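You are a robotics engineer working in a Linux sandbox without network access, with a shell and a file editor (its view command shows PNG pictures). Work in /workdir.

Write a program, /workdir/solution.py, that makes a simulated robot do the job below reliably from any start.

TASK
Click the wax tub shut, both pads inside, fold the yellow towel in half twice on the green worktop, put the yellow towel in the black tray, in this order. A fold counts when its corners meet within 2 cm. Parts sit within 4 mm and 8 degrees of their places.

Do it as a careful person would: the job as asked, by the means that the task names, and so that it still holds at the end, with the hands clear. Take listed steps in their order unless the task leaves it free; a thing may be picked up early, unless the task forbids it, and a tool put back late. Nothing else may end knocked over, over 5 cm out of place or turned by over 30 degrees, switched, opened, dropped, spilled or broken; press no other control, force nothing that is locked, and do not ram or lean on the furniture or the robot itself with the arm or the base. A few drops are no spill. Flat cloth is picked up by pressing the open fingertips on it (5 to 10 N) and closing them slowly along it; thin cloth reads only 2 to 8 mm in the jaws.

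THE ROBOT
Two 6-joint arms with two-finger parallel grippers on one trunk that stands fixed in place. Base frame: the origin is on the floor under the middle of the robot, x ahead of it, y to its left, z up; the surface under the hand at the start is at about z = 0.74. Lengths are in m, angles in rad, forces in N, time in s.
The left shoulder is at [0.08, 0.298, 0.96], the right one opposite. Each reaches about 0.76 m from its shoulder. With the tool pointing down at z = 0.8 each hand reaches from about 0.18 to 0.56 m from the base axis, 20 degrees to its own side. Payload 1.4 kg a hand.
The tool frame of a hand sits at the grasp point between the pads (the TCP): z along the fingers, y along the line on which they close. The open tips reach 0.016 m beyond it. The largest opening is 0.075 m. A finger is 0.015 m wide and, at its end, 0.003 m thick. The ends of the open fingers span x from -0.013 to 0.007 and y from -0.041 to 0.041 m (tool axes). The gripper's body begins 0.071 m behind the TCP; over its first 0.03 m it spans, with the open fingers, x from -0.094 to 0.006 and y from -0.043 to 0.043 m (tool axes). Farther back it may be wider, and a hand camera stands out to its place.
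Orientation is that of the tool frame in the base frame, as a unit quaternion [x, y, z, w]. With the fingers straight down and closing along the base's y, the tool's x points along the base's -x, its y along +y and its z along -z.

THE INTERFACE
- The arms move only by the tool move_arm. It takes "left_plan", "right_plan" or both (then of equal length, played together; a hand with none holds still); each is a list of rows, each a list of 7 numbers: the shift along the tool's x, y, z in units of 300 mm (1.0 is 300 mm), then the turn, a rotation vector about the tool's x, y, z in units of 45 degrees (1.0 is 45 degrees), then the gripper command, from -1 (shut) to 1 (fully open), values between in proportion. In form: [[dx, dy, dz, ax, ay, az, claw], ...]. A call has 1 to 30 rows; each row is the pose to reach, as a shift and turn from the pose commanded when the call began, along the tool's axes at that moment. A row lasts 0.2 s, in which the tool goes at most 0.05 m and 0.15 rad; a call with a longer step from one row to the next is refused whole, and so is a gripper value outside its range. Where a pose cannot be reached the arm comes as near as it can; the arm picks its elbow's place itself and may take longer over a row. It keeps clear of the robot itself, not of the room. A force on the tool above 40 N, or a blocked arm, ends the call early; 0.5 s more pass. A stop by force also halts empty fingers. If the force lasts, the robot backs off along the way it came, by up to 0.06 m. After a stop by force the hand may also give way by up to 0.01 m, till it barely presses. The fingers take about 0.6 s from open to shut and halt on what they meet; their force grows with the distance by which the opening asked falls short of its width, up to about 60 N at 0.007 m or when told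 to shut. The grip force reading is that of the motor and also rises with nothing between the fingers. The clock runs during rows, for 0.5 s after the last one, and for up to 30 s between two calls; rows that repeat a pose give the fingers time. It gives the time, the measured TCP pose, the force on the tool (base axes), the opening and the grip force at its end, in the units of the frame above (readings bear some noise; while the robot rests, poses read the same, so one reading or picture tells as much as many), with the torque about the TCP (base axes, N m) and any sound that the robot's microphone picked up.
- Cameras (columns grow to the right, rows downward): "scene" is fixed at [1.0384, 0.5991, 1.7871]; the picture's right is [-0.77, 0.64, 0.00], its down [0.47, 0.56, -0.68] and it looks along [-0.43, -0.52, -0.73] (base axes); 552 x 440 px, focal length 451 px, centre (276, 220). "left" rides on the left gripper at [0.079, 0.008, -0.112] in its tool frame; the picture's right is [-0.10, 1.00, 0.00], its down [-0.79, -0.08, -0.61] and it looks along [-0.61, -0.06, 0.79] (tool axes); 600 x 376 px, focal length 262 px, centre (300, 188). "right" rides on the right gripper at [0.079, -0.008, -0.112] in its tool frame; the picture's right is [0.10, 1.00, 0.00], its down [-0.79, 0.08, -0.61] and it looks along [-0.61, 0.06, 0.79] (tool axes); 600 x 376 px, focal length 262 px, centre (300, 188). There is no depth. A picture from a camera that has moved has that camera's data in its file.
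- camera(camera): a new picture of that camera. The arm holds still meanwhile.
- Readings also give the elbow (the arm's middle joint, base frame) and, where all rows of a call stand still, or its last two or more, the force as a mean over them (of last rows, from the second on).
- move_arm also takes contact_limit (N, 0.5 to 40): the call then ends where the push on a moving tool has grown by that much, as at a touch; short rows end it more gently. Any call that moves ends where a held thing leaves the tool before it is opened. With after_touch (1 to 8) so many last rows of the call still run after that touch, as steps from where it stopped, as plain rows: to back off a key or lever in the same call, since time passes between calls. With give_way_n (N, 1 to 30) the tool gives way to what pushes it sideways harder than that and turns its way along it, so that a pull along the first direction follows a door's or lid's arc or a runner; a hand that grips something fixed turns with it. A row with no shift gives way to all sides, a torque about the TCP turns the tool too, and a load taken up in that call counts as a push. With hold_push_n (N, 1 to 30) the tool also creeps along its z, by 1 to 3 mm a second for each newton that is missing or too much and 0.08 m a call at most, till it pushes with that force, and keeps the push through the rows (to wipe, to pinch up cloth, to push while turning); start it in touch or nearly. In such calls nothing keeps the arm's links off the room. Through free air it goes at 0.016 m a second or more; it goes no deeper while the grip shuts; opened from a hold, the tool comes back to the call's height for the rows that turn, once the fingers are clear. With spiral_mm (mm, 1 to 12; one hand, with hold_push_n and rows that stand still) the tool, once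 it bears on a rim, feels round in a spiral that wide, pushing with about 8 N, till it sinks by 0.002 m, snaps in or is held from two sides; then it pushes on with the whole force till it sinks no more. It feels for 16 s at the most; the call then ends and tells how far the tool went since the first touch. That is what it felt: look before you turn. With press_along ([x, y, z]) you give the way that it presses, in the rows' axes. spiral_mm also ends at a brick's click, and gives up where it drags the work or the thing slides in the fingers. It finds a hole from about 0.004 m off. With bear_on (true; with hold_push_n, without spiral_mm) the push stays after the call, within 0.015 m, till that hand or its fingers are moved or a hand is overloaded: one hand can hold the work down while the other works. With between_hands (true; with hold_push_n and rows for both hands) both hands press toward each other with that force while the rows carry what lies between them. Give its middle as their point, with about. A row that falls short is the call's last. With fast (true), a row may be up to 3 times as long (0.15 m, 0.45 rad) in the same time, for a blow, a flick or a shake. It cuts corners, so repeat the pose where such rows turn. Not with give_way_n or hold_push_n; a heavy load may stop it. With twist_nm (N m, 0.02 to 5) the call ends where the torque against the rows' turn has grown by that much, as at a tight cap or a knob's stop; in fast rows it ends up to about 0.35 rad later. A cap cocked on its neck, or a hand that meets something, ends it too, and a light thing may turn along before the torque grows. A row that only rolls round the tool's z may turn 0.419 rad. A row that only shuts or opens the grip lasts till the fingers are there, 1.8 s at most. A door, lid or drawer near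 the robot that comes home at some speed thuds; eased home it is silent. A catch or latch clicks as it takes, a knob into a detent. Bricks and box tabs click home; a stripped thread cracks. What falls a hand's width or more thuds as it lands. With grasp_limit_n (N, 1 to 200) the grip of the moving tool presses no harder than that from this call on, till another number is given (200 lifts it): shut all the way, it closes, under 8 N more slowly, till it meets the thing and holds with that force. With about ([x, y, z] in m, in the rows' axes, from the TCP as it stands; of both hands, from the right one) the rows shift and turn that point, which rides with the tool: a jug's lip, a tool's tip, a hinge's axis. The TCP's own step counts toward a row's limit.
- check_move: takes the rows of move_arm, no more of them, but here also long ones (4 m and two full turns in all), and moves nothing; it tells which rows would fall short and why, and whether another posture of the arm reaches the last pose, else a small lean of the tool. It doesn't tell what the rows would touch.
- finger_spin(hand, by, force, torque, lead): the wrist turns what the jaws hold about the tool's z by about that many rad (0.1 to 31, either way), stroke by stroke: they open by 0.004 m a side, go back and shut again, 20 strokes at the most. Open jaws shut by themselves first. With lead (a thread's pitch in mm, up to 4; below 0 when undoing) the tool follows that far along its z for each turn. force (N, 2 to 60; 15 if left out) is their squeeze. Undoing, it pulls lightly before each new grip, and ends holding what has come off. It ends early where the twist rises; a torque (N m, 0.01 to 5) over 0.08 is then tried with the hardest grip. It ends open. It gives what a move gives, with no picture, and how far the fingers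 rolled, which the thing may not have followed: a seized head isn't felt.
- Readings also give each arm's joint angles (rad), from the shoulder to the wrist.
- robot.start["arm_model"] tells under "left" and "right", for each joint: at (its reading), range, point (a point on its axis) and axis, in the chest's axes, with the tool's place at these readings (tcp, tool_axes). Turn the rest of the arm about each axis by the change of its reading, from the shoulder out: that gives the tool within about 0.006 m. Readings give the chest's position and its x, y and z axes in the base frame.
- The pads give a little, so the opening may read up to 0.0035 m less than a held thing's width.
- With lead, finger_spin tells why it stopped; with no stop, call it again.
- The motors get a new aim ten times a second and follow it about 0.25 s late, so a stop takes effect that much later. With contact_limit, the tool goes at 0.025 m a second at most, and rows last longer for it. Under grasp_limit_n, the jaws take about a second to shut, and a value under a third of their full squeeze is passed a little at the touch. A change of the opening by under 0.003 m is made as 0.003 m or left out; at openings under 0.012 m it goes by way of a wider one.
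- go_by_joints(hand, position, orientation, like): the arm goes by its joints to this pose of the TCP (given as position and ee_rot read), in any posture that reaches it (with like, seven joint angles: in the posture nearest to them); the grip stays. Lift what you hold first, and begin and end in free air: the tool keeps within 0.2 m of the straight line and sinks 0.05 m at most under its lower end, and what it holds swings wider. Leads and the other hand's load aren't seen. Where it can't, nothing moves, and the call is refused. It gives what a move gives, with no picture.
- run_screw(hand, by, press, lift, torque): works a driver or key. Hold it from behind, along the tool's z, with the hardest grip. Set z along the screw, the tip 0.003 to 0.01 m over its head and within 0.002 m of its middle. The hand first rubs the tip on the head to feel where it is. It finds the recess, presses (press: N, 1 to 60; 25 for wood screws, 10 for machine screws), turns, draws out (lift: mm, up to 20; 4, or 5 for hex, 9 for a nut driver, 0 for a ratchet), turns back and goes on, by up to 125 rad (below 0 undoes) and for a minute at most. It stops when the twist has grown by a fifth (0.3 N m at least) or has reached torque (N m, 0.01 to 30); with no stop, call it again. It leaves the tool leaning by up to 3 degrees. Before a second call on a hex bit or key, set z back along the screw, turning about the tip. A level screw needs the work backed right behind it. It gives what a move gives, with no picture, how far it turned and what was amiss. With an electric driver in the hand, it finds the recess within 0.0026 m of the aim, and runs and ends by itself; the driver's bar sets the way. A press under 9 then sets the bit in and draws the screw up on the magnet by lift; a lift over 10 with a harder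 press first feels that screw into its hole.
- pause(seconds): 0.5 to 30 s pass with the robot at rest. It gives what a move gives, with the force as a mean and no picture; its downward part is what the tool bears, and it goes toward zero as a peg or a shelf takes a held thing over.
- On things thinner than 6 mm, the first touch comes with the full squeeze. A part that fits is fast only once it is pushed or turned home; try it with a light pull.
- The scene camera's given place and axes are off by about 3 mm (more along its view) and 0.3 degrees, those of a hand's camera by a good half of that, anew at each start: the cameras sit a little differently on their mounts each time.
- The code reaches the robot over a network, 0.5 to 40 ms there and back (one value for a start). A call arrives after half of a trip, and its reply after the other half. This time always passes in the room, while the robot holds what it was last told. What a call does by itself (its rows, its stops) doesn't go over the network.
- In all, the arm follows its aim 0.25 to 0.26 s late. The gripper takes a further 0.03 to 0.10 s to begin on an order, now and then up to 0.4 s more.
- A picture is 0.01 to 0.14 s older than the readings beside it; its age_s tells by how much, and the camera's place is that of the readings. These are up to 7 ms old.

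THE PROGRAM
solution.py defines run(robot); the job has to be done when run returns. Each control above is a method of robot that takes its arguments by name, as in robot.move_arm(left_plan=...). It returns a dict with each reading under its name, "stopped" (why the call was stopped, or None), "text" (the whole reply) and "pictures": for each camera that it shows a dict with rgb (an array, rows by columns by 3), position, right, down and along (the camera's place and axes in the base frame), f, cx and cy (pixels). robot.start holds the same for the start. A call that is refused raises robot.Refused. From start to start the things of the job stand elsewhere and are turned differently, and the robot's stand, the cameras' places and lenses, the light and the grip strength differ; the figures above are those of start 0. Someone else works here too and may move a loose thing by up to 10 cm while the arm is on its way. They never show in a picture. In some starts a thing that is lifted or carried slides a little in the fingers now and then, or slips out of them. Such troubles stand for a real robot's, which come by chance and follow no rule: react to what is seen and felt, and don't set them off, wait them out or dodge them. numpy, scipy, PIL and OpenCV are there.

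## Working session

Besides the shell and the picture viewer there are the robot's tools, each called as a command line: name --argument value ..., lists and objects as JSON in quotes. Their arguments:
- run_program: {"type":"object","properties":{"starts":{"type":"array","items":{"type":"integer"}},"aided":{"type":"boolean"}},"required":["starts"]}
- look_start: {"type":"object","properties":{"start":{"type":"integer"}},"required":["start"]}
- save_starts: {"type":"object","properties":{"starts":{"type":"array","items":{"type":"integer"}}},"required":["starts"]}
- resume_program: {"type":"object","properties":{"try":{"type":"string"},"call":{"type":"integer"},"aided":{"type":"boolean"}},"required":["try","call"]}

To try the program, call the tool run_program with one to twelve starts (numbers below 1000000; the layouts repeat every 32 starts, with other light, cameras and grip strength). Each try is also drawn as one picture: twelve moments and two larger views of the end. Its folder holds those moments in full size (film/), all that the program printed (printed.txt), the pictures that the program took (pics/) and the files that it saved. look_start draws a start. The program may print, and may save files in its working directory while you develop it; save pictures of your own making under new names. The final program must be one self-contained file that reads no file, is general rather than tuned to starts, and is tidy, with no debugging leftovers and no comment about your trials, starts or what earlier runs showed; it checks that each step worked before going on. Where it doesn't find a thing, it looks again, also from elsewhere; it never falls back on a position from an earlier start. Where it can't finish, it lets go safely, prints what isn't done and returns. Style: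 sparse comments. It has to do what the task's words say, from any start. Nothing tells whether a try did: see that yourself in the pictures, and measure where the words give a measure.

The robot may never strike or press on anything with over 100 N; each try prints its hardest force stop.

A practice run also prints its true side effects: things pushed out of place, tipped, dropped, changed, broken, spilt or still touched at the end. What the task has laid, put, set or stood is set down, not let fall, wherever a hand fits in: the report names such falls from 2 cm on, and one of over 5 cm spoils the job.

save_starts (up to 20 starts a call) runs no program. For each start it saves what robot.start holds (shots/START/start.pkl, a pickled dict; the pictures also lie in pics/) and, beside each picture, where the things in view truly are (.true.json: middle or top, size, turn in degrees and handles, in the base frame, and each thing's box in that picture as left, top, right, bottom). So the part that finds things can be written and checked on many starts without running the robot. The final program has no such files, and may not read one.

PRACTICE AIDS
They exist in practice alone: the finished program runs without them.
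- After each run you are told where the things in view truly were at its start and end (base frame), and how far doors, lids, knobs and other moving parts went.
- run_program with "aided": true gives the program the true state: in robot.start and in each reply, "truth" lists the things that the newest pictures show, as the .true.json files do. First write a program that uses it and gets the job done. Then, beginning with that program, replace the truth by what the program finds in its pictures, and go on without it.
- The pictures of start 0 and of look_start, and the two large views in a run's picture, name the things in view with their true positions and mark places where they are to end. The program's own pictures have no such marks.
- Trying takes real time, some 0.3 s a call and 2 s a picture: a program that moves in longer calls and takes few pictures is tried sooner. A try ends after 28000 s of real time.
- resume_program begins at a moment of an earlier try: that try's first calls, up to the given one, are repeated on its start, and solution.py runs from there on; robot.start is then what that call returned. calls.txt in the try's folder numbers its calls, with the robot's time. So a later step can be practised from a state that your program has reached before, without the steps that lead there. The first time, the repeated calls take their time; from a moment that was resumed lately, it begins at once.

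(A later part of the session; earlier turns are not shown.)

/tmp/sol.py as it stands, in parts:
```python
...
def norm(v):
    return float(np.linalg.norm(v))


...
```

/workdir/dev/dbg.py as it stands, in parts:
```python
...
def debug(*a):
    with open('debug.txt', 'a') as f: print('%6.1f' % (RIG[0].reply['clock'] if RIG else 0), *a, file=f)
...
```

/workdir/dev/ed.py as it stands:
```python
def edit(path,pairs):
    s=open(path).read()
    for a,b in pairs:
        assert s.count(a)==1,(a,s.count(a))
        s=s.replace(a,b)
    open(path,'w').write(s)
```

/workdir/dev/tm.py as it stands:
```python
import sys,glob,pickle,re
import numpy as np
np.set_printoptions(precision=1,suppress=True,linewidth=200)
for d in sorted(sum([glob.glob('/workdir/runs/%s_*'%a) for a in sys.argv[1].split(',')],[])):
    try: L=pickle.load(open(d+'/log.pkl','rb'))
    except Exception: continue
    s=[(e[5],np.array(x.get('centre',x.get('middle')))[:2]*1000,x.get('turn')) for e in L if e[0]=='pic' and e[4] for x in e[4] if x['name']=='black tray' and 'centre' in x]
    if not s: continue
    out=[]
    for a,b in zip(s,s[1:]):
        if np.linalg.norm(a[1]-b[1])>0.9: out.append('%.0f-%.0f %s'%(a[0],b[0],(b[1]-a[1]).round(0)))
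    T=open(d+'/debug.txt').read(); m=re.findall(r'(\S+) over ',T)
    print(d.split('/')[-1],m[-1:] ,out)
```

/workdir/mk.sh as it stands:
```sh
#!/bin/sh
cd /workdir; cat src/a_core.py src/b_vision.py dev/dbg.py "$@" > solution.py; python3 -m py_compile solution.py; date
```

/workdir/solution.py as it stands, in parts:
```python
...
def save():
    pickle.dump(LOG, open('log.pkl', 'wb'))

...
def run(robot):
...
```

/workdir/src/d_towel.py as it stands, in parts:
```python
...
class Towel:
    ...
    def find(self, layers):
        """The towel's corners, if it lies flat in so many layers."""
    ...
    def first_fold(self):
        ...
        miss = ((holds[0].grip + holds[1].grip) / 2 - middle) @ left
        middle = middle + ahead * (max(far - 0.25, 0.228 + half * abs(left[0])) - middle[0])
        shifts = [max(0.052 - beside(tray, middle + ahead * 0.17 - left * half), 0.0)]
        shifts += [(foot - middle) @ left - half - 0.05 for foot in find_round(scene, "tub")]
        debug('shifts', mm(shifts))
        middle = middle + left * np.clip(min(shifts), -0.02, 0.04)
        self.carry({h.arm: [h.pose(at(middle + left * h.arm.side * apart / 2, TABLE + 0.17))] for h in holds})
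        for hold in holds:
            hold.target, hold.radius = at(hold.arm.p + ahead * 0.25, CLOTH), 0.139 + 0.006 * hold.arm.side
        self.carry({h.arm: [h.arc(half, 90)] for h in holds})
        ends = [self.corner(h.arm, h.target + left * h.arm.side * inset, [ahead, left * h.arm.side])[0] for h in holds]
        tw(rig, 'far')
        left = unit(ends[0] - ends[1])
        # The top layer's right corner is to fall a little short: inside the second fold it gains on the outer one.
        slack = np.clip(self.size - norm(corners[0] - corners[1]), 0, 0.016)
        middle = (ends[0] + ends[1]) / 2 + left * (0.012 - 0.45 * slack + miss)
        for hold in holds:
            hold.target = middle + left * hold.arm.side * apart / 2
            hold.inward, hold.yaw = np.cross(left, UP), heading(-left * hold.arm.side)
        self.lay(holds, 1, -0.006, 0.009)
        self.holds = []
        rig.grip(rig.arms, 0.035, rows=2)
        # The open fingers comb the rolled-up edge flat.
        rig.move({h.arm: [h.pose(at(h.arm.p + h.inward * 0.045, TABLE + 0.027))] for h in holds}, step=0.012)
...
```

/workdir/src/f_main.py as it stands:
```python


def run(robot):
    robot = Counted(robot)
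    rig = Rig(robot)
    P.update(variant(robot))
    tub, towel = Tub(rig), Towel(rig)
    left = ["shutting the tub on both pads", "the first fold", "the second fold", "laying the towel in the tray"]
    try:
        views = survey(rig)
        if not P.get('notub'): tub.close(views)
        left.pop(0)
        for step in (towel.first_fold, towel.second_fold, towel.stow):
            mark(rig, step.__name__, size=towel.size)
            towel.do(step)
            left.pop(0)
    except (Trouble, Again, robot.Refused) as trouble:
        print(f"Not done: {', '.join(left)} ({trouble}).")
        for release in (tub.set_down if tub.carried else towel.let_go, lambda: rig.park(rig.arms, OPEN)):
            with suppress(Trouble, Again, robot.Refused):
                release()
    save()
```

```bash
cd /workdir; cat > dev/tr.py <<'E'
import subprocess,sys,numpy as np
rows=[]
for r in sys.argv[1].split(','):
    o=subprocess.run(['python3','dev/d2.py',r],capture_output=True,text=True).stdout.split('\n')
    for l in o:
        w=l.split()
        if len(w)>=18 and w[0].isdigit(): rows.append([int(r)]+[float(x) for x in w[1:18]])
X=np.array(rows); n='run a ya b yb m1 tip exB exC eyB eyC m2 sxB sxC syB syC mS pitch'.split(); g=lambda k:X[:,n.index(k)]
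np.save('dev/tr.npy',X)
for lo,hi in ((-20,3),(3,6),(6,9),(9,11),(11,13),(13,15),(15,30)):
    k=(g('yb')>=lo)&(g('yb')<hi)
    f=lambda v:'%5.1f+-%3.1f'%(v[k].mean(),v[k].std())
    if k.any(): print(lo,hi,k.sum(),'ya',f(g('ya')),'a',f(g('a')),'b',f(g('b')),'e',f(g('eyB')-g('eyC')),'s',f(g('syB')-g('syC')),'m1',f(g('m1')),'mS',f(g('mS')))
E
python3 dev/tr.py 055,056,057,058,059,060,071,074; for r in 050 051 052 053 054 055 056 057 058; do echo $r $(ls -d runs/${r}_* | wc -l) $(grep -h "middle = (ends" $(ls -d runs/${r}_* | head -1)/solution.py); done
```

```text
3 6 2 ya   0.5+-0.5 a  -0.5+-0.5 b  -2.0+-1.0 e  15.0+-2.0 s  14.0+-0.0 m1   5.5+-0.5 mS  20.5+-0.5
6 9 10 ya   1.7+-1.1 a  -1.7+-1.7 b  -0.1+-2.7 e  14.6+-1.3 s  14.3+-1.6 m1   8.2+-0.6 mS  21.2+-6.4
9 11 13 ya   0.4+-3.1 a  -2.4+-2.4 b   1.5+-3.1 e  12.8+-1.6 s  14.8+-2.8 m1   9.9+-1.1 mS  16.7+-4.5
11 13 14 ya   2.1+-3.3 a  -2.4+-2.5 b   3.7+-6.2 e  11.8+-3.2 s  14.1+-1.3 m1  13.2+-2.0 mS  17.2+-3.5
13 15 8 ya   3.0+-2.3 a  -4.9+-1.3 b   5.0+-4.4 e  11.9+-1.6 s  13.2+-1.5 m1  14.8+-1.3 mS  14.0+-1.9
15 30 12 ya   2.8+-3.0 a  -2.6+-1.9 b  11.2+-4.6 e   7.8+-2.3 s  12.3+-1.8 m1  19.9+-3.2 mS  15.0+-3.3
050 1 middle = (ends[0] + ends[1]) / 2 + left __pycache__ dev mk.sh pics runs shots solution.py src start0 (P.get('sigma', 0.006) + miss)
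051 1 middle = (ends[0] + ends[1]) / 2 + left __pycache__ dev mk.sh pics runs shots solution.py src start0 (P.get('sigma', 0.006) + miss)
052 1 middle = (ends[0] + ends[1]) / 2 + left __pycache__ dev mk.sh pics runs shots solution.py src start0 (P.get('sigma', 0.006) + miss)
053 1 middle = (ends[0] + ends[1]) / 2 + left __pycache__ dev mk.sh pics runs shots solution.py src start0 (P.get('sigma', 0.006) + miss)
054 1 middle = (ends[0] + ends[1]) / 2 + left __pycache__ dev mk.sh pics runs shots solution.py src start0 (P.get('sigma', 0.006) + miss)
055 1 middle = (ends[0] + ends[1]) / 2 + left __pycache__ dev mk.sh pics runs shots solution.py src start0 (P.get('sigma', 0.006) + miss)
056 1 middle = (ends[0] + ends[1]) / 2 + left __pycache__ dev mk.sh pics runs shots solution.py src start0 (P.get('sigma', 0.006) + miss)
057 1 middle = (ends[0] + ends[1]) / 2 + left __pycache__ dev mk.sh pics runs shots solution.py src start0 (P.get('sigma', 0.006) + miss)
058 12 middle = (ends[0] + ends[1]) / 2 + left __pycache__ dev mk.sh pics runs shots solution.py src start0 (P.get('sigma', 0.006) + miss)
```

```bash
cd /workdir; python3 - <<'E'
exec(open('dev/ed.py').read())
edit('src/d_towel.py',[
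("left * (0.012 - 0.45 * slack + miss)","left * (0.0095 - 0.45 * slack + miss)"),
("0.139 + 0.006 * hold.arm.side","0.1395 + 0.0055 * hold.arm.side"),
])
E
echo "{'all': {}}" > dev/variants.txt
./mk.sh src/c_tub.py src/d_towel.py src/e_survey.py src/f_main.py
```

```text
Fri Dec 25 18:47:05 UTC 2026
```

run_program --starts '[205,206,207,208,209,210,211,212,213,214,231,216]' --aided true

```text
start 205: the program ran to its end; ended at 238 s after 210 calls; force stops 0; side effects: none; picture: runs/075_start205/film.png
truly, at the start (base frame, m): wax tub middle [0.321, 0.298, 0.772], turned 103.0 degrees; wax pad middle [0.533, 0.477, 0.748], turned 91.0 degrees; wax pad middle [0.515, 0.34, 0.748], turned 45.0 degrees; tub lid middle [0.343, 0.492, 0.747], turned -7.0 degrees; yellow towel middle [0.552, 0.073, 0.744], its own corners [[0.38, 0.248, 0.744], [0.368, -0.095, 0.743], [0.725, -0.111, 0.745], [0.734, 0.245, 0.744]], 98% lying open; green worktop top [0.602, 0.05, 0.74], turned -90.0 degrees; black tray top [0.46, -0.3, 0.744], turned -90.0 degrees; black tray middle [0.46, -0.3, 0.76], turned -90.0 degrees
truly, at the end (base frame, m): wax tub middle [0.318, 0.299, 0.772], turned 103.0 degrees; tub lid middle [0.318, 0.299, 0.799], turned -49.0 degrees; yellow towel middle [0.461, -0.304, 0.756], its own corners [[0.535, -0.21, 0.752], [0.538, -0.203, 0.757], [0.542, -0.221, 0.764], [0.536, -0.21, 0.747]], 26% lying open; green worktop top [0.602, 0.05, 0.74], turned -90.0 degrees; black tray top [0.46, -0.3, 0.744], turned -90.0 degrees; black tray middle [0.46, -0.3, 0.76], turned -90.0 degrees

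start 206: the program ran to its end; ended at 259 s after 238 calls; force stops 0; side effects: none; picture: runs/075_start206/film.png
truly, at the start (base frame, m): wax tub middle [0.494, 0.206, 0.772], turned 133.0 degrees; wax pad middle [0.29, 0.193, 0.748], turned 155.0 degrees; wax pad middle [0.461, 0.355, 0.748], turned -132.0 degrees; tub lid middle [0.321, 0.313, 0.747], turned 43.0 degrees; yellow towel middle [0.458, -0.081, 0.744], its own corners [[0.256, 0.057, 0.744], [0.31, -0.281, 0.743], [0.663, -0.228, 0.745], [0.604, 0.123, 0.744]], 98% lying open; green worktop top [0.552, -0.1, 0.74], turned -90.0 degrees; black tray top [0.41, -0.45, 0.744], turned -90.0 degrees; black tray middle [0.41, -0.45, 0.76], turned -90.0 degrees
truly, at the end (base frame, m): wax tub middle [0.494, 0.207, 0.772], turned 133.0 degrees; tub lid middle [0.494, 0.207, 0.799], turned 28.0 degrees; yellow towel middle [0.413, -0.448, 0.757], its own corners [[0.49, -0.362, 0.753], [0.487, -0.35, 0.757], [0.495, -0.364, 0.764], [0.494, -0.353, 0.748]], 25% lying open; green worktop top [0.552, -0.1, 0.74], turned -90.0 degrees; black tray top [0.41, -0.45, 0.744], turned -90.0 degrees; black tray middle [0.41, -0.45, 0.76], turned -90.0 degrees

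start 207: the program ran to its end; ended at 229 s after 215 calls; force stops 0; side effects: none; picture: runs/075_start207/film.png
truly, at the start (base frame, m): wax tub middle [0.274, 0.189, 0.772], turned -72.0 degrees; wax pad middle [0.563, 0.268, 0.748], turned 122.0 degrees; wax pad middle [0.241, 0.109, 0.748], turned -9.0 degrees; tub lid middle [0.316, 0.08, 0.747], turned -176.0 degrees; yellow towel middle [0.492, -0.143, 0.744], its own corners [[0.287, -0.008, 0.744], [0.348, -0.346, 0.743], [0.699, -0.286, 0.745], [0.634, 0.064, 0.744]], 98% lying open; green worktop top [0.502, -0.15, 0.74], turned -90.0 degrees; black tray top [0.36, -0.5, 0.744], turned -90.0 degrees; black tray middle [0.36, -0.5, 0.76], turned -90.0 degrees
truly, at the end (base frame, m): wax tub middle [0.27, 0.187, 0.772], turned -73.0 degrees; tub lid middle [0.27, 0.187, 0.799], turned -163.0 degrees; yellow towel middle [0.367, -0.501, 0.756], its own corners [[0.447, -0.409, 0.753], [0.436, -0.399, 0.754], [0.442, -0.413, 0.766], [0.447, -0.412, 0.748]], 26% lying open; green worktop top [0.502, -0.15, 0.74], turned -90.0 degrees; black tray top [0.36, -0.5, 0.744], turned -90.0 degrees; black tray middle [0.36, -0.5, 0.76], turned -90.0 degrees

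start 208: the program ran to its end; ended at 242 s after 232 calls; force stops 0; side effects: none; picture: runs/075_start208/film.png
truly, at the start (base frame, m): wax tub middle [0.318, 0.327, 0.772], turned 90.0 degrees; wax pad middle [0.619, 0.377, 0.748], turned 49.0 degrees; wax pad middle [0.52, 0.328, 0.748], turned 89.0 degrees; tub lid middle [0.348, 0.503, 0.747], turned -145.0 degrees; yellow towel middle [0.446, 0.048, 0.744], its own corners [[0.258, 0.206, 0.744], [0.278, -0.137, 0.743], [0.635, -0.119, 0.745], [0.611, 0.236, 0.744]], 97% lying open; green worktop top [0.552, 0.0, 0.74], turned -90.0 degrees; black tray top [0.41, -0.35, 0.744], turned -90.0 degrees; black tray middle [0.41, -0.35, 0.76], turned -90.0 degrees
truly, at the end (base frame, m): wax tub middle [0.316, 0.328, 0.772], turned 89.0 degrees; tub lid middle [0.316, 0.328, 0.799], turned -175.0 degrees; yellow towel middle [0.411, -0.347, 0.756], its own corners [[0.481, -0.252, 0.752], [0.485, -0.246, 0.756], [0.488, -0.261, 0.765], [0.485, -0.253, 0.747]], 26% lying open; green worktop top [0.552, 0.0, 0.74], turned -90.0 degrees; black tray top [0.41, -0.35, 0.744], turned -90.0 degrees; black tray middle [0.41, -0.35, 0.76], turned -90.0 degrees

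start 209: the program ran to its end; ended at 224 s after 211 calls; force stops 0; side effects: none; picture: runs/075_start209/film.png
truly, at the start (base frame, m): wax tub middle [0.53, 0.262, 0.772], turned 104.0 degrees; wax pad middle [0.428, 0.327, 0.748], turned 67.0 degrees; wax pad middle [0.315, 0.404, 0.748], turned 23.0 degrees; tub lid middle [0.322, 0.304, 0.747], turned -85.0 degrees; yellow towel middle [0.539, 0.043, 0.744], its own corners [[0.351, 0.201, 0.744], [0.371, -0.142, 0.743], [0.728, -0.124, 0.745], [0.704, 0.231, 0.744]], 98% lying open; green worktop top [0.602, 0.0, 0.74], turned -90.0 degrees; black tray top [0.46, -0.35, 0.744], turned -90.0 degrees; black tray middle [0.46, -0.35, 0.76], turned -90.0 degrees
truly, at the end (base frame, m): wax tub middle [0.533, 0.26, 0.772], turned 104.0 degrees; tub lid middle [0.533, 0.26, 0.799], turned -31.0 degrees; yellow towel middle [0.46, -0.358, 0.756], its own corners [[0.533, -0.263, 0.753], [0.533, -0.256, 0.76], [0.541, -0.272, 0.763], [0.534, -0.263, 0.747]], 26% lying open; green worktop top [0.602, 0.0, 0.74], turned -90.0 degrees; black tray top [0.46, -0.35, 0.744], turned -90.0 degrees; black tray middle [0.46, -0.35, 0.76], turned -90.0 degrees

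start 210: the program ran to its end; ended at 206 s after 193 calls; force stops 0; side effects: none; picture: runs/075_start210/film.png
truly, at the start (base frame, m): wax tub middle [0.49, 0.23, 0.772], turned 114.0 degrees; wax pad middle [0.279, 0.173, 0.748], turned 61.0 degrees; wax pad middle [0.478, 0.42, 0.748], turned 56.0 degrees; tub lid middle [0.282, 0.287, 0.747], turned -72.0 degrees; yellow towel middle [0.465, -0.098, 0.744], its own corners [[0.271, 0.052, 0.744], [0.305, -0.29, 0.743], [0.661, -0.257, 0.745], [0.622, 0.097, 0.744]], 98% lying open; green worktop top [0.552, -0.1, 0.74], turned -90.0 degrees; black tray top [0.41, -0.45, 0.744], turned -90.0 degrees
truly, at the end (base frame, m): wax tub middle [0.491, 0.23, 0.772], turned 114.0 degrees; tub lid middle [0.491, 0.23, 0.799], turned -78.0 degrees; yellow towel middle [0.418, -0.453, 0.756], its own corners [[0.493, -0.361, 0.753], [0.49, -0.35, 0.753], [0.492, -0.364, 0.766], [0.494, -0.361, 0.747]], 26% lying open; green worktop top [0.552, -0.1, 0.74], turned -90.0 degrees; black tray top [0.41, -0.45, 0.744], turned -90.0 degrees; black tray middle [0.41, -0.45, 0.76], turned -90.0 degrees

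start 211: the program ran to its end; ended at 354 s after 369 calls; force stops 0; side effects: none; picture: runs/075_start211/film.png
truly, at the start (base frame, m): wax tub middle [0.488, 0.405, 0.772], turned 141.0 degrees; wax pad middle [0.659, 0.239, 0.748], turned 0.0 degrees; wax pad middle [0.575, 0.167, 0.748], turned 83.0 degrees; tub lid middle [0.394, 0.114, 0.747], turned 21.0 degrees; yellow towel middle [0.594, -0.083, 0.744], its own corners [[0.394, 0.059, 0.744], [0.442, -0.281, 0.743], [0.796, -0.234, 0.745], [0.744, 0.118, 0.744]], 98% lying open; green worktop top [0.652, -0.1, 0.74], turned -90.0 degrees; black tray top [0.51, -0.45, 0.744], turned -90.0 degrees
truly, at the end (base frame, m): wax tub middle [0.486, 0.408, 0.772], turned 141.0 degrees; tub lid middle [0.486, 0.408, 0.799], turned 65.0 degrees; yellow towel middle [0.513, -0.456, 0.756], its own corners [[0.591, -0.369, 0.753], [0.575, -0.347, 0.747], [0.584, -0.362, 0.765], [0.593, -0.369, 0.747]], 27% lying open; green worktop top [0.652, -0.1, 0.74], turned -90.0 degrees; black tray top [0.51, -0.45, 0.744], turned -90.0 degrees; black tray middle [0.51, -0.45, 0.76], turned -90.0 degrees

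start 212: the program ran to its end; ended at 202 s after 198 calls; force stops 0; side effects: none; picture: runs/075_start212/film.png
truly, at the start (base frame, m): wax tub middle [0.353, 0.288, 0.772], turned -43.0 degrees; wax pad middle [0.306, 0.179, 0.748], turned -144.0 degrees; wax pad middle [0.528, 0.341, 0.748], turned 2.0 degrees; tub lid middle [0.339, 0.379, 0.747], turned -93.0 degrees; yellow towel middle [0.458, -0.028, 0.744], its own corners [[0.264, 0.123, 0.744], [0.298, -0.219, 0.743], [0.653, -0.187, 0.745], [0.616, 0.166, 0.744]], 97% lying open; green worktop top [0.552, -0.05, 0.74], turned -90.0 degrees; black tray top [0.41, -0.4, 0.744], turned -90.0 degrees
truly, at the end (base frame, m): wax tub middle [0.352, 0.288, 0.772], turned -43.0 degrees; tub lid middle [0.352, 0.288, 0.799], turned -111.0 degrees; yellow towel middle [0.416, -0.398, 0.756], its own corners [[0.48, -0.298, 0.752], [0.486, -0.292, 0.756], [0.487, -0.307, 0.764], [0.484, -0.3, 0.747]], 26% lying open; green worktop top [0.552, -0.05, 0.74], turned -90.0 degrees; black tray top [0.41, -0.4, 0.744], turned -90.0 degrees; black tray middle [0.41, -0.4, 0.76], turned -90.0 degrees

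start 213: the program ran to its end; ended at 257 s after 254 calls; force stops 0; side effects: none; picture: runs/075_start213/film.png
truly, at the start (base frame, m): wax tub middle [0.29, 0.226, 0.772], turned -106.0 degrees; wax pad middle [0.328, 0.371, 0.748], turned -167.0 degrees; wax pad middle [0.631, 0.326, 0.748], turned -173.0 degrees; tub lid middle [0.398, 0.267, 0.747], turned -28.0 degrees; yellow towel middle [0.456, -0.043, 0.744], its own corners [[0.256, 0.098, 0.744], [0.305, -0.241, 0.743], [0.659, -0.193, 0.745], [0.605, 0.159, 0.744]], 98% lying open; green worktop top [0.552, -0.05, 0.74], turned -90.0 degrees; black tray top [0.41, -0.4, 0.744], turned -90.0 degrees
truly, at the end (base frame, m): wax tub middle [0.291, 0.226, 0.772], turned -107.0 degrees; tub lid middle [0.291, 0.226, 0.799], turned -41.0 degrees; yellow towel middle [0.409, -0.397, 0.756], its own corners [[0.492, -0.305, 0.752], [0.482, -0.298, 0.757], [0.487, -0.313, 0.766], [0.491, -0.306, 0.747]], 26% lying open; green worktop top [0.552, -0.05, 0.74], turned -90.0 degrees; black tray top [0.41, -0.4, 0.744], turned -90.0 degrees; black tray middle [0.41, -0.4, 0.76], turned -90.0 degrees

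start 214: the program ran to its end; ended at 262 s after 245 calls; force stops 0; side effects: none; picture: runs/075_start214/film.png
truly, at the start (base frame, m): wax tub middle [0.308, 0.513, 0.772], turned -179.0 degrees; wax pad middle [0.348, 0.246, 0.748], turned 36.0 degrees; wax pad middle [0.491, 0.424, 0.748], turned 131.0 degrees; tub lid middle [0.335, 0.374, 0.747], turned -47.0 degrees; yellow towel middle [0.431, 0.003, 0.744], its own corners [[0.233, 0.148, 0.744], [0.276, -0.192, 0.743], [0.631, -0.151, 0.745], [0.584, 0.202, 0.744]], 98% lying open; green worktop top [0.502, 0.0, 0.74], turned -90.0 degrees; black tray top [0.36, -0.35, 0.744], turned -90.0 degrees; black tray middle [0.36, -0.35, 0.76], turned -90.0 degrees
truly, at the end (base frame, m): wax tub middle [0.308, 0.513, 0.772], turned -179.0 degrees; tub lid middle [0.308, 0.513, 0.799], turned -21.0 degrees; yellow towel middle [0.366, -0.354, 0.756], its own corners [[0.444, -0.26, 0.753], [0.432, -0.248, 0.755], [0.438, -0.265, 0.764], [0.444, -0.261, 0.747]], 26% lying open; green worktop top [0.502, 0.0, 0.74], turned -90.0 degrees; black tray top [0.36, -0.35, 0.744], turned -90.0 degrees; black tray middle [0.36, -0.35, 0.76], turned -90.0 degrees

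start 231: the program ran to its end; ended at 264 s after 243 calls; force stops 0; side effects: none; picture: runs/075_start231/film.png
truly, at the start (base frame, m): wax tub middle [0.348, 0.074, 0.772], turned -9.0 degrees; wax pad middle [0.602, 0.16, 0.748], turned -11.0 degrees; wax pad middle [0.492, 0.323, 0.748], turned -154.0 degrees; tub lid middle [0.326, 0.177, 0.747], turned -41.0 degrees; yellow towel middle [0.472, -0.128, 0.744], its own corners [[0.272, 0.014, 0.744], [0.32, -0.326, 0.743], [0.674, -0.278, 0.745], [0.621, 0.073, 0.744]], 98% lying open; green worktop top [0.602, -0.15, 0.74], turned -90.0 degrees; black tray top [0.46, -0.5, 0.744], turned -90.0 degrees; red tray middle [0.36, 0.76, 0.753], turned -90.0 degrees
truly, at the end (base frame, m): wax tub middle [0.348, 0.073, 0.772], turned -10.0 degrees; tub lid middle [0.348, 0.073, 0.799], turned -94.0 degrees; yellow towel middle [0.467, -0.511, 0.756], its own corners [[0.539, -0.419, 0.751], [0.539, -0.402, 0.753], [0.526, -0.408, 0.764], [0.547, -0.429, 0.748]], 26% lying open; green worktop top [0.602, -0.15, 0.74], turned -90.0 degrees; black tray top [0.46, -0.5, 0.744], turned -90.0 degrees; black tray middle [0.46, -0.5, 0.76], turned -90.0 degrees

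start 216: the program ran to its end; ended at 240 s after 230 calls; force stops 0; side effects: none; picture: runs/075_start216/film.png
truly, at the start (base frame, m): wax tub middle [0.499, 0.211, 0.772], turned -107.0 degrees; wax pad middle [0.4, 0.306, 0.748], turned -57.0 degrees; wax pad middle [0.279, 0.285, 0.748], turned 52.0 degrees; tub lid middle [0.35, 0.464, 0.747], turned 10.0 degrees; yellow towel middle [0.448, -0.032, 0.744], its own corners [[0.251, 0.113, 0.744], [0.293, -0.227, 0.743], [0.647, -0.186, 0.745], [0.601, 0.167, 0.744]], 98% lying open; green worktop top [0.552, -0.05, 0.74], turned -90.0 degrees; black tray top [0.41, -0.4, 0.744], turned -90.0 degrees
truly, at the end (base frame, m): wax tub middle [0.504, 0.21, 0.772], turned -107.0 degrees; tub lid middle [0.504, 0.21, 0.799], turned -35.0 degrees; yellow towel middle [0.416, -0.403, 0.756], its own corners [[0.49, -0.312, 0.753], [0.486, -0.298, 0.752], [0.493, -0.314, 0.763], [0.491, -0.31, 0.747]], 26% lying open; green worktop top [0.552, -0.05, 0.74], turned -90.0 degrees; black tray top [0.41, -0.4, 0.744], turned -90.0 degrees; black tray middle [0.41, -0.4, 0.76], turned -90.0 degrees
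```

```bash
cd /workdir; python3 dev/d2.py 075; python3 dev/tm.py 075 | grep -v '\[\]$'; grep -H "AGAIN\|STOP" runs/075*/debug.txt | sed 's/runs.075_start//; s/.debug.txt//'; cat runs/075*/printed.txt
```

```text
 205  -2  -1   3   6   7 -85   2  -1   4 -16  20   2   6   7 -11  18  16 28 6 
 206  -2   1  -5  11  12 -91  -4   1  11   2  12  -7   1   3 -11  16   4 41 13 
 207   1  -1  -3  10  10 -88 -10  -5   9   0  15 -11  -5  13  -1  17   0 41 14 
 208  -4  -3   5  12  13 -83   0  -1   4  -8  12   0   3   7  -8  15   8 19 
 209  -2   0  -3   6   7 -88  -3   1   6  -8  15  -1   7   7  -9  18   8 18 
 210  -2  -4  11  14  18 -86  -5 -12   9  -3  13  -4  -2  11  -3  14   0 9 
 211  -2   0  -0   9   9 -89 -12 -10  22   5  25 -18  -9  22   7  28   0 23 
 212  -4  -1  15  13  20 -90  -1 -11   5  -6  14   2   3   8  -7  15   0 14 
 213  -1   3   2  11  11 -93  -9 -10   8  -4  13  -9  -4   8  -7  16   4 16 
 214  -1   2  -2   6   7 -81 -11  -9  13  -3  17 -12  -6  13  -4  18   8 13 
 216  -8  -1   2   8   8 -84 -11  -7  11  -9  20  -5   2  12  -4  17   4 29 11 
 231  -5  10  19  20  28 -76  -4 -21  26  24  32  -8 -21  27  21  30   0 12 
       a  ya   b  yb  m1 tip exB exC eyB eyC  m2 sxB sxC syB syC  mS pitch
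      -3   1   4  11  12 -86  -6  -7  11  -2  17  -6  -2  12  -3  19   4
     2.3 3.3 7.3 3.9 6.2 4.4 4.5 6.3 6.7 9.5 5.8 5.9 7.4 6.5 8.7 4.8 4.7
205:  80.5 AGAIN the lid has moved
205: 172.1 STOP stopped in row 3 (right hand): the held thing left the tool; the commanded pose is now the measured one
206:  31.9 STOP stopped in row 6 (left hand): the held thing left the tool; the commanded pose is now the measured one
206:  31.9 AGAIN the pad has slipped
206: 200.1 STOP stopped in row 6 (right hand): the held thing left the tool; the commanded pose is now the measured one
207: 126.1 STOP stopped in row 5 (right hand): the held thing left the tool; the commanded pose is now the measured one
207: 128.2 STOP stopped in row 1 (right hand): the held thing left the tool; the commanded pose is now the measured one
208:  70.3 AGAIN the pad needs another grip
208: 153.3 STOP stopped in row 5 (left hand): the held thing left the tool; the commanded pose is now the measured one
208: 191.1 STOP stopped in row 5 (right hand): the held thing left the tool; the commanded pose is now the measured one
209: 203.9 STOP stopped in row 10 (right hand): the held thing left the tool; the commanded pose is now the measured one
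210: 149.2 STOP stopped in row 4 (right hand): the held thing left the tool; the commanded pose is now the measured one
211:  26.5 AGAIN the tub isn't where it was seen
211:  52.7 AGAIN the pad isn't where it was seen
211:  78.2 AGAIN the pad needs another grip
211:  99.3 AGAIN the tub isn't where it was seen
212: 111.7 STOP stopped in row 5 (right hand): the held thing left the tool; the commanded pose is now the measured one
212: 114.3 STOP stopped in row 1 (right hand): the held thing left the tool; the commanded pose is now the measured one
213:  57.4 AGAIN the pad needs another grip
213:  81.3 STOP stopped in row 5 (left hand): the held thing left the tool; the commanded pose is now the measured one
213:  81.3 AGAIN the pad has slipped
214:  32.2 STOP stopped in row 6 (left hand): the held thing left the tool; the commanded pose is now the measured one
214:  32.2 AGAIN the pad has slipped
214: 201.8 STOP stopped in row 5 (right hand): the held thing left the tool; the commanded pose is now the measured one
231:  32.6 AGAIN the pad needs another grip
```

```bash
cd /workdir; for s in 231 211; do sed -n '/MARK first/,/MARK stow/p' runs/075_start$s/debug.txt | grep -v "approach\|TEXT\|shut |" | cut -c1-210; echo; done; python3 dev/tags.py 075_start231,075_start211 laid:right,FOLD1:right,FOLD1:left,FOLD2:right 400 4
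```

```text
 155.3 MARK first_fold 151
 157.9 find [[268.8, 29.2], [315.8, -323.8], [670.7, -277.6], [617.5, 74.4]] [ 0.9  2.7  0.8 -3.5]
 157.9    TOWEL  [[272, 14, 744], [320, -326, 743], [674, -278, 745], [621, 73, 744]] 0.757 0.98
 172.2 pressed | l tip [283.1  -1.5 744.9] F [-0.8  0.6  9.1] w 35.9 g 0 | r tip [ 325.8 -309.3  737.6] F [-1.1  0.4 10.1] w 36.1 g 0
 182.0 lift | l tip [289.9   1.5 777.2] F [ 1.   0.1 -1.5] w 3.9 g 52 | r tip [ 338.3 -307.9  779.4] F [ 0.3 -0.4 -2.3] w 4.8 g 8
 182.0    TOWEL lift [[290, 9, 784], [340, -321, 784], [666, -282, 745], [613, 73, 743]] 0.788 0.96
 182.0 shifts [ 0.  -4.4]
 186.2 corner scene left [476.5  41.1 744. ]
 186.2 corner scene right [ 528.9 -312.4  744. ]
 186.2    TOWEL far [[306, 4, 890], [349, -325, 877], [531, -314, 745], [479, 40, 744]] 0.892 0.58
 189.6 overhang left [-4, 'h'] radius 145.0
 189.6 overhang right [4, 'h'] radius 134.0
 189.6 laid | l tip [442.8  27.5 760.1] F [-3.7  3.9  0.4] w 3.9 g 52 | r tip [ 478.2 -286.2  759.8] F [-2.8 -1.   1.4] w 4.8 g 8
 189.6    TOWEL laid [[442, 34, 769], [479, -299, 764], [531, -314, 745], [479, 40, 744]] 0.772 0.5
 194.1 FOLD1 | l tip [448.6  26.7 840.8] F [-0.7  0.7 -1.8] w 35.2 g 0 | r tip [ 484.1 -285.4  840.5] F [ 3.7  0.9 -0.2] w 35.4 g 0
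 194.1    TOWEL FOLD1 [[473, 49, 750], [547, -291, 749], [531, -314, 745], [479, 40, 744]] 0.76 0.53
 194.1 MARK second_fold 186
 198.2 find [[305.1, 17.0], [355.8, -336.1], [547.6, -308.0], [484.8, 54.1]] [ 1.6 16.3 12.4  6. ]
 198.2    TOWEL  [[473, 49, 750], [547, -291, 749], [531, -314, 745], [479, 40, 744]] 0.76 0.53
 198.2 pitch 0.0
 198.2 room 48.8
 206.1 pressed | r tip [ 459.7 -304.1  739.5] F [ 1.9 -0.2  8.8] w 54.5 g 0
 218.9 lift | r tip [ 449.5 -298.1  777.4] F [ 0.2 -0.4 -2.2] w 6.7 g 23
 218.9    TOWEL lift [[478, 35, 750], [535, -301, 794], [506, -319, 780], [484, 26, 744]] 0.81 0.48
 218.9 back 76.0
 222.1 corner scene right [516.3 -70.  748. ]
 222.1    TOWEL far [[506, -76, 749], [535, -260, 900], [511, -316, 879], [512, -85, 744]] 0.907 0.34
 222.1 back 84.6
 225.7 overhang right [12, 'h'] radius 139.0
 225.7 laid | r tip [ 438.6 -122.9  766.7] F [ 0.6 -0.4  1. ] w 6.7 g 23
 225.7    TOWEL laid [[505, -75, 747], [507, -75, 785], [496, -139, 772], [512, -85, 744]] 0.8 0.24
 225.7 lean -10.564266461954457
 229.5 FOLD2 | r tip [ 441.9 -141.6  858.3] F [-0.2 -0.1 -2.4] w 54.7 g 0
 229.5    TOWEL FOLD2 [[505, -76, 747], [506, -59, 748], [489, -63, 758], [512, -85, 744]] 0.796 0.26
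 229.5 MARK stow 210

 219.6 MARK first_fold 262
 221.9 find [[390.0, 50.2], [438.3, -286.0], [792.5, -239.1], [740.2, 111.4]] [-16.    1.6  -1.4  -0.2]
 221.9    TOWEL  [[394, 59, 744], [442, -281, 743], [796, -234, 745], [744, 118, 744]] 0.757 0.98
 233.6 pressed | l tip [401.5  40.5 740. ] F [-0.5 -0.3  7.9] w 35.6 g 0 | r tip [ 447.  -266.9  742.1] F [-0.8  0.4  7.3] w 35.9 g 0
 243.3 lift | l tip [404.9  41.5 776.6] F [-0.2  0.8 -1.9] w 3.4 g 58 | r tip [ 452.1 -267.   779.3] F [-0.1 -0.2 -1.9] w 3.9 g 9
 243.3    TOWEL lift [[404, 60, 778], [451, -275, 777], [779, -239, 745], [725, 115, 744]] 0.792 0.95
 243.3 shifts [ 12.2 280.7]
 247.9 corner scene left [498.3  88.6 744. ]
 247.9 corner scene right [ 559.  -260.5  744. ]
 247.9    TOWEL far [[339, 61, 885], [387, -276, 870], [561, -255, 745], [502, 96, 744]] 0.898 0.56
 251.4 overhang left [12, 'h'] radius 145.0
 251.4 overhang right [4, 'h'] radius 134.0
 251.4 laid | l tip [464.9  67.1 761. ] F [-4.5  2.2  1.7] w 3.4 g 58 | r tip [ 512.9 -244.3  762.5] F [-5.1 -0.3  1.9] w 3.9 g 9
 251.4    TOWEL laid [[463, 86, 762], [512, -252, 759], [561, -255, 745], [502, 96, 744]] 0.777 0.5
 257.7 overhang left [11, 'h'] radius 138.9
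 257.7 overhang right [5, 'h'] radius 134.0
 257.7 laid | l tip [458.7  65.3 760.7] F [-4.7  3.5  0.3] w 3.4 g 58 | r tip [ 511.2 -245.2  761.2] F [-3.6 -0.5  1.7] w 3.9 g 9
 257.7    TOWEL laid [[457, 84, 762], [510, -253, 758], [561, -255, 745], [502, 96, 744]] 0.776 0.51
 263.6 overhang left [13, 'h'] radius 132.9
 263.6 overhang right [5, 'h'] radius 134.0
 263.6 laid | l tip [454.   64.8 759.3] F [-4.   2.4  1.1] w 3.4 g 58 | r tip [ 511.  -244.4  761. ] F [-4.5 -0.8  1.9] w 3.9 g 9
 263.6    TOWEL laid [[453, 83, 761], [510, -249, 758], [561, -255, 745], [502, 96, 744]] 0.775 0.51
 269.6 overhang left [14, 'h'] radius 126.2
 269.6 overhang right [5, 'h'] radius 134.0
 269.6 laid | l tip [446.9  63.7 758.9] F [-4.3  3.4  1.6] w 3.4 g 58 | r tip [ 511.1 -244.7  761.4] F [-3.   0.3  1.1] w 3.9 g 8
 269.6    TOWEL laid [[446, 81, 761], [510, -253, 758], [561, -255, 745], [502, 96, 744]] 0.775 0.51
 275.4 overhang left [14, 'h'] radius 119.2
 275.4 overhang right [4, 'h'] radius 134.0
 275.4 laid | l tip [440.5  63.  758.5] F [-4.   1.6  0.7] w 3.4 g 57 | r tip [ 510.  -244.8  761.1] F [-4.4 -0.4  0.9] w 3.9 g 10
 275.4    TOWEL laid [[439, 81, 760], [509, -253, 758], [561, -256, 745], [502, 96, 744]] 0.774 0.51
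 281.3 overhang left [13, 'h'] radius 112.4
 281.3 overhang right [4, 'h'] radius 134.0
 281.3 laid | l tip [432.9  62.3 758.1] F [-5.   2.5  1.3] w 3.4 g 58 | r tip [ 510.2 -245.   760.6] F [-4.6 -1.   2.2] w 3.9 g 9
 281.3    TOWEL laid [[432, 80, 760], [509, -253, 758], [561, -256, 745], [502, 96, 744]] 0.774 0.51
 285.8 FOLD1 | l tip [435.3  62.2 839.1] F [ 3.6 -2.1  0.4] w 35.4 g 0 | r tip [ 514.9 -241.4  838.9] F [ 4.9  0.9 -0.1] w 35.4 g 0
 285.8    TOWEL FOLD1 [[500, 96, 752], [559, -247, 756], [561, -256, 745], [502, 96, 744]] 0.756 0.51
 285.8 MARK second_fold 314
 289.9 find [[326.2, 63.2], [386.0, -289.6], [561.8, -261.3], [499.5, 91.7]] [ 2.1  0.3  2.8 -2.2]
 289.9    TOWEL  [[500, 96, 752], [559, -247, 756], [561, -256, 745], [502, 96, 744]] 0.756 0.51
 289.9 pitch 0.0
 289.9 room 48.9
 298.2 pressed | r tip [ 476.8 -249.1  743.5] F [-1.   1.6  8.3] w 54.3 g 0
 305.7 lift | r tip [ 467.1 -241.8  776.9] F [ 0.3  0.2 -2.1] w 7.0 g 37
 305.7    TOWEL lift [[505, 83, 751], [536, -263, 782], [532, -267, 768], [507, 84, 744]] 0.802 0.47
 305.7 back 82.2
 308.9 corner scene right [537.7 -63.4 748. ]
 308.9    TOWEL far [[537, -61, 751], [555, -270, 885], [546, -291, 872], [539, -60, 744]] 0.898 0.32
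 308.9 back 83.2
 312.6 overhang right [23, 'h'] radius 139.0
 312.6 laid | r tip [ 460.4 -115.8  767.5] F [ 0.3 -0.5  1.2] w 6.8 g 35
 312.6    TOWEL laid [[537, -61, 749], [534, -102, 791], [532, -128, 774], [539, -60, 744]] 0.793 0.25
 312.6 lean -10.623547050623582
 316.3 FOLD2 | r tip [ 460.8 -136.4  855.6] F [ 4.2  1.5 -0.1] w 54.9 g 0
 316.3    TOWEL FOLD2 [[537, -61, 749], [523, -41, 743], [528, -57, 762], [539, -60, 743]] 0.769 0.27
 316.3 MARK stow 338
```

View /workdir/dev/v.png

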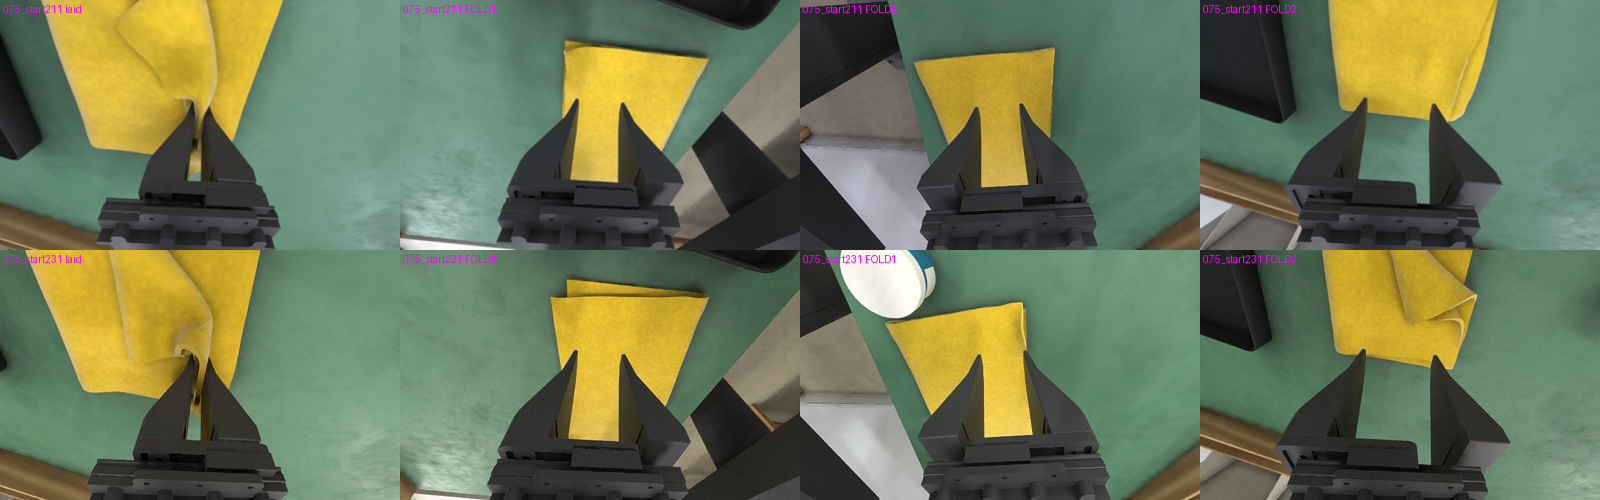

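```bash
cd /workdir; cat > dev/r2.py <<'E'
import sys,glob,re,itertools
import numpy as np
np.set_printoptions(precision=2,suppress=True,linewidth=200)
num=lambda s: np.array(s.split(),float)
R=[]
for d in sorted(sum([glob.glob('/workdir/runs/%s_*'%a) for a in sys.argv[1].split(',')],[])):
    T=open(d+'/debug.txt').read()
    if 'TOWEL STOWED' not in T or d.endswith(('075_start231','074_start199')): continue
    t1=T[T.find('MARK first'):T.find('MARK second')]; t2=T[T.find('MARK second'):T.find('MARK stow')]
    g=lambda tag,t: np.array(eval(re.findall(r'TOWEL %s (\[\[.*\]\])'%tag,t)[-1]),float)[:,:2]
    F1=g('FOLD1',t1); l=F1[3]-F1[2]; l/=np.linalg.norm(l); ax=np.array([[l[1],-l[0]],l]); r={}
    r['a'],r['ya']=(F1[0]-F1[3])@ax.T; r['b'],r['yb']=(F1[1]-F1[2])@ax.T
    F=g('FOLD2',t2); co=np.array(eval(re.findall(r'find (\[\[.*\]\])',T)[-1])); l=co[0]+co[3]-co[1]-co[2]; l/=np.linalg.norm(l); ax=np.array([[l[1],-l[0]],l])
    tip=num(re.findall(r'laid . r tip \[(.*?)\]',t2)[-1]); r['tx'],r['ty']=(tip[:2]-F[3])@ax.T; r['tz']=tip[2]-766
    e=(F-F[3])@ax.T; S=g('STOWED',T); s=S-S[3]
    r['ex'],r['ey']=(e[1]+e[2])/2; r['sx'],r['sy']=(s[1]+s[2]-s[0])/2
    r['pitch']=float(re.findall(r'pitch (\S+)',t2)[-1]); r['yaw']=np.degrees(np.arctan2(-l[0],l[1]))
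    o=re.findall(r'overhang right \[(\S+), \S+ radius (\S+)',t2); r['om'],r['rad']=map(float,o[-1]); r['n']=len(o); r['om0']=float(o[0][0])
    r['w']=float(re.findall(r' w (\S+)',re.findall(r'lift \|.*',t2)[-1])[0]); r['lean']=float(re.findall(r'lean (\S+)',t2)[-1])
    r['dx']=tip[0]; r['dy']=tip[1]
    r['back']=float(re.findall(r'back (\S+)',t2)[-1])
    R.append(r)
g=lambda k: np.array([r[k] for r in R])
def best(y,cols):
    Y=g(y); print(y,'mean %.1f std %.1f'%(Y.mean(),Y.std()),len(Y))
    for n in (1,2,3):
        res=[]
        for c in itertools.combinations(cols,n):
            X=np.c_[np.array([g(k) for k in c]).T,np.ones(len(Y))]; b=np.linalg.lstsq(X,Y,rcond=None)[0]; H=np.diag(X@np.linalg.pinv(X))
            res.append((np.sqrt(np.mean(((Y-X@b)/(1-H))**2)),c,b))
        for s,c,b in sorted(res,key=lambda x:x[0])[:2]: print('   %.1f'%s,c,b)
C='pitch yaw om rad n w lean dx dy tz back'.split()
for y in ('ey','sy','ex','sx'): best(y,C)
best('ey',C+['ty','a','ya','b','yb']); best('ex',C+['tx','a','ya','b','yb'])
print([(int(r['om0']),int(r['om']),round(r['ey'])) for r in R if r['n']>1])
E
python3 dev/r2.py 071,074,075
```

```text
ey mean 1.4 std 4.5 34
   3.8 ('dy',) [-0.05 -0.96]
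   4.0 ('pitch',) [-0.36  3.72]
   3.5 ('dy', 'tz') [-0.03  0.98  1.78]
   3.6 ('pitch', 'tz') [-0.26  1.05  5.33]
   3.3 ('n', 'dy', 'tz') [-2.13 -0.04  0.95  4.38]
   3.3 ('rad', 'dy', 'tz') [  0.16  -0.04   0.9  -20.84]
sy mean -0.2 std 5.3 34
   4.7 ('w',) [  4.03 -28.34]
   5.0 ('pitch',) [-0.36  2.11]
   3.8 ('w', 'tz') [  4.31   1.37 -27.33]
   4.5 ('pitch', 'w') [ -0.27   3.39 -22.09]
   3.8 ('rad', 'w', 'tz') [  0.14   4.81   1.37 -49.45]
   3.8 ('pitch', 'w', 'tz') [ -0.14   3.94   1.21 -24.2 ]
ex mean -5.5 std 3.6 34
   3.2 ('yaw',) [-0.42 -2.41]
   3.5 ('back',) [  0.47 -46.02]
   2.9 ('yaw', 'back') [ -0.44   0.51 -46.15]
   3.2 ('pitch', 'yaw') [ 0.13 -0.37 -3.59]
   2.9 ('pitch', 'yaw', 'back') [  0.1   -0.4    0.48 -44.41]
   2.9 ('yaw', 'om', 'back') [ -0.47   0.1    0.55 -50.71]
sx mean -0.7 std 5.1 34
   4.7 ('w',) [-3.48 23.54]
   4.7 ('dy',) [0.04 1.34]
   4.3 ('yaw', 'w') [-0.44 -3.16 24.52]
   4.5 ('pitch', 'w') [ 0.24 -2.9  17.96]
   4.0 ('yaw', 'w', 'tz') [-0.54 -3.29 -0.99 24.01]
   4.2 ('yaw', 'w', 'back') [ -0.46  -3.17   0.51 -19.65]
ey mean 1.4 std 4.5 34
   3.8 ('dy',) [-0.05 -0.96]
   4.0 ('pitch',) [-0.36  3.72]
   3.4 ('dy', 'ty') [-0.05  0.22  7.91]
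   3.5 ('dy', 'tz') [-0.03  0.98  1.78]
   3.2 ('dy', 'tz', 'ty') [-0.04  0.85  0.17  8.36]
   3.2 ('dx', 'dy', 'ty') [  0.07  -0.05   0.26 -18.33]
ex mean -5.5 std 3.6 34
   3.2 ('yaw',) [-0.42 -2.41]
   3.5 ('back',) [  0.47 -46.02]
   2.9 ('yaw', 'back') [ -0.44   0.51 -46.15]
   3.1 ('back', 'tx') [  0.69   0.45 -26.22]
   2.9 ('yaw', 'back', 'tx') [ -0.33   0.62   0.24 -35.63]
   2.9 ('pitch', 'yaw', 'back') [  0.1   -0.4    0.48 -44.41]
[(23, 12, -6), (35, 13, 7), (33, 13, -7), (-1, -1, 8), (34, 17, 2), (38, 6, 0), (36, 9, 3), (42, 10, 1), (45, 17, 1), (28, 6, -6), (41, 13, 6), (41, 14, 4), (29, 11, 1)]
```

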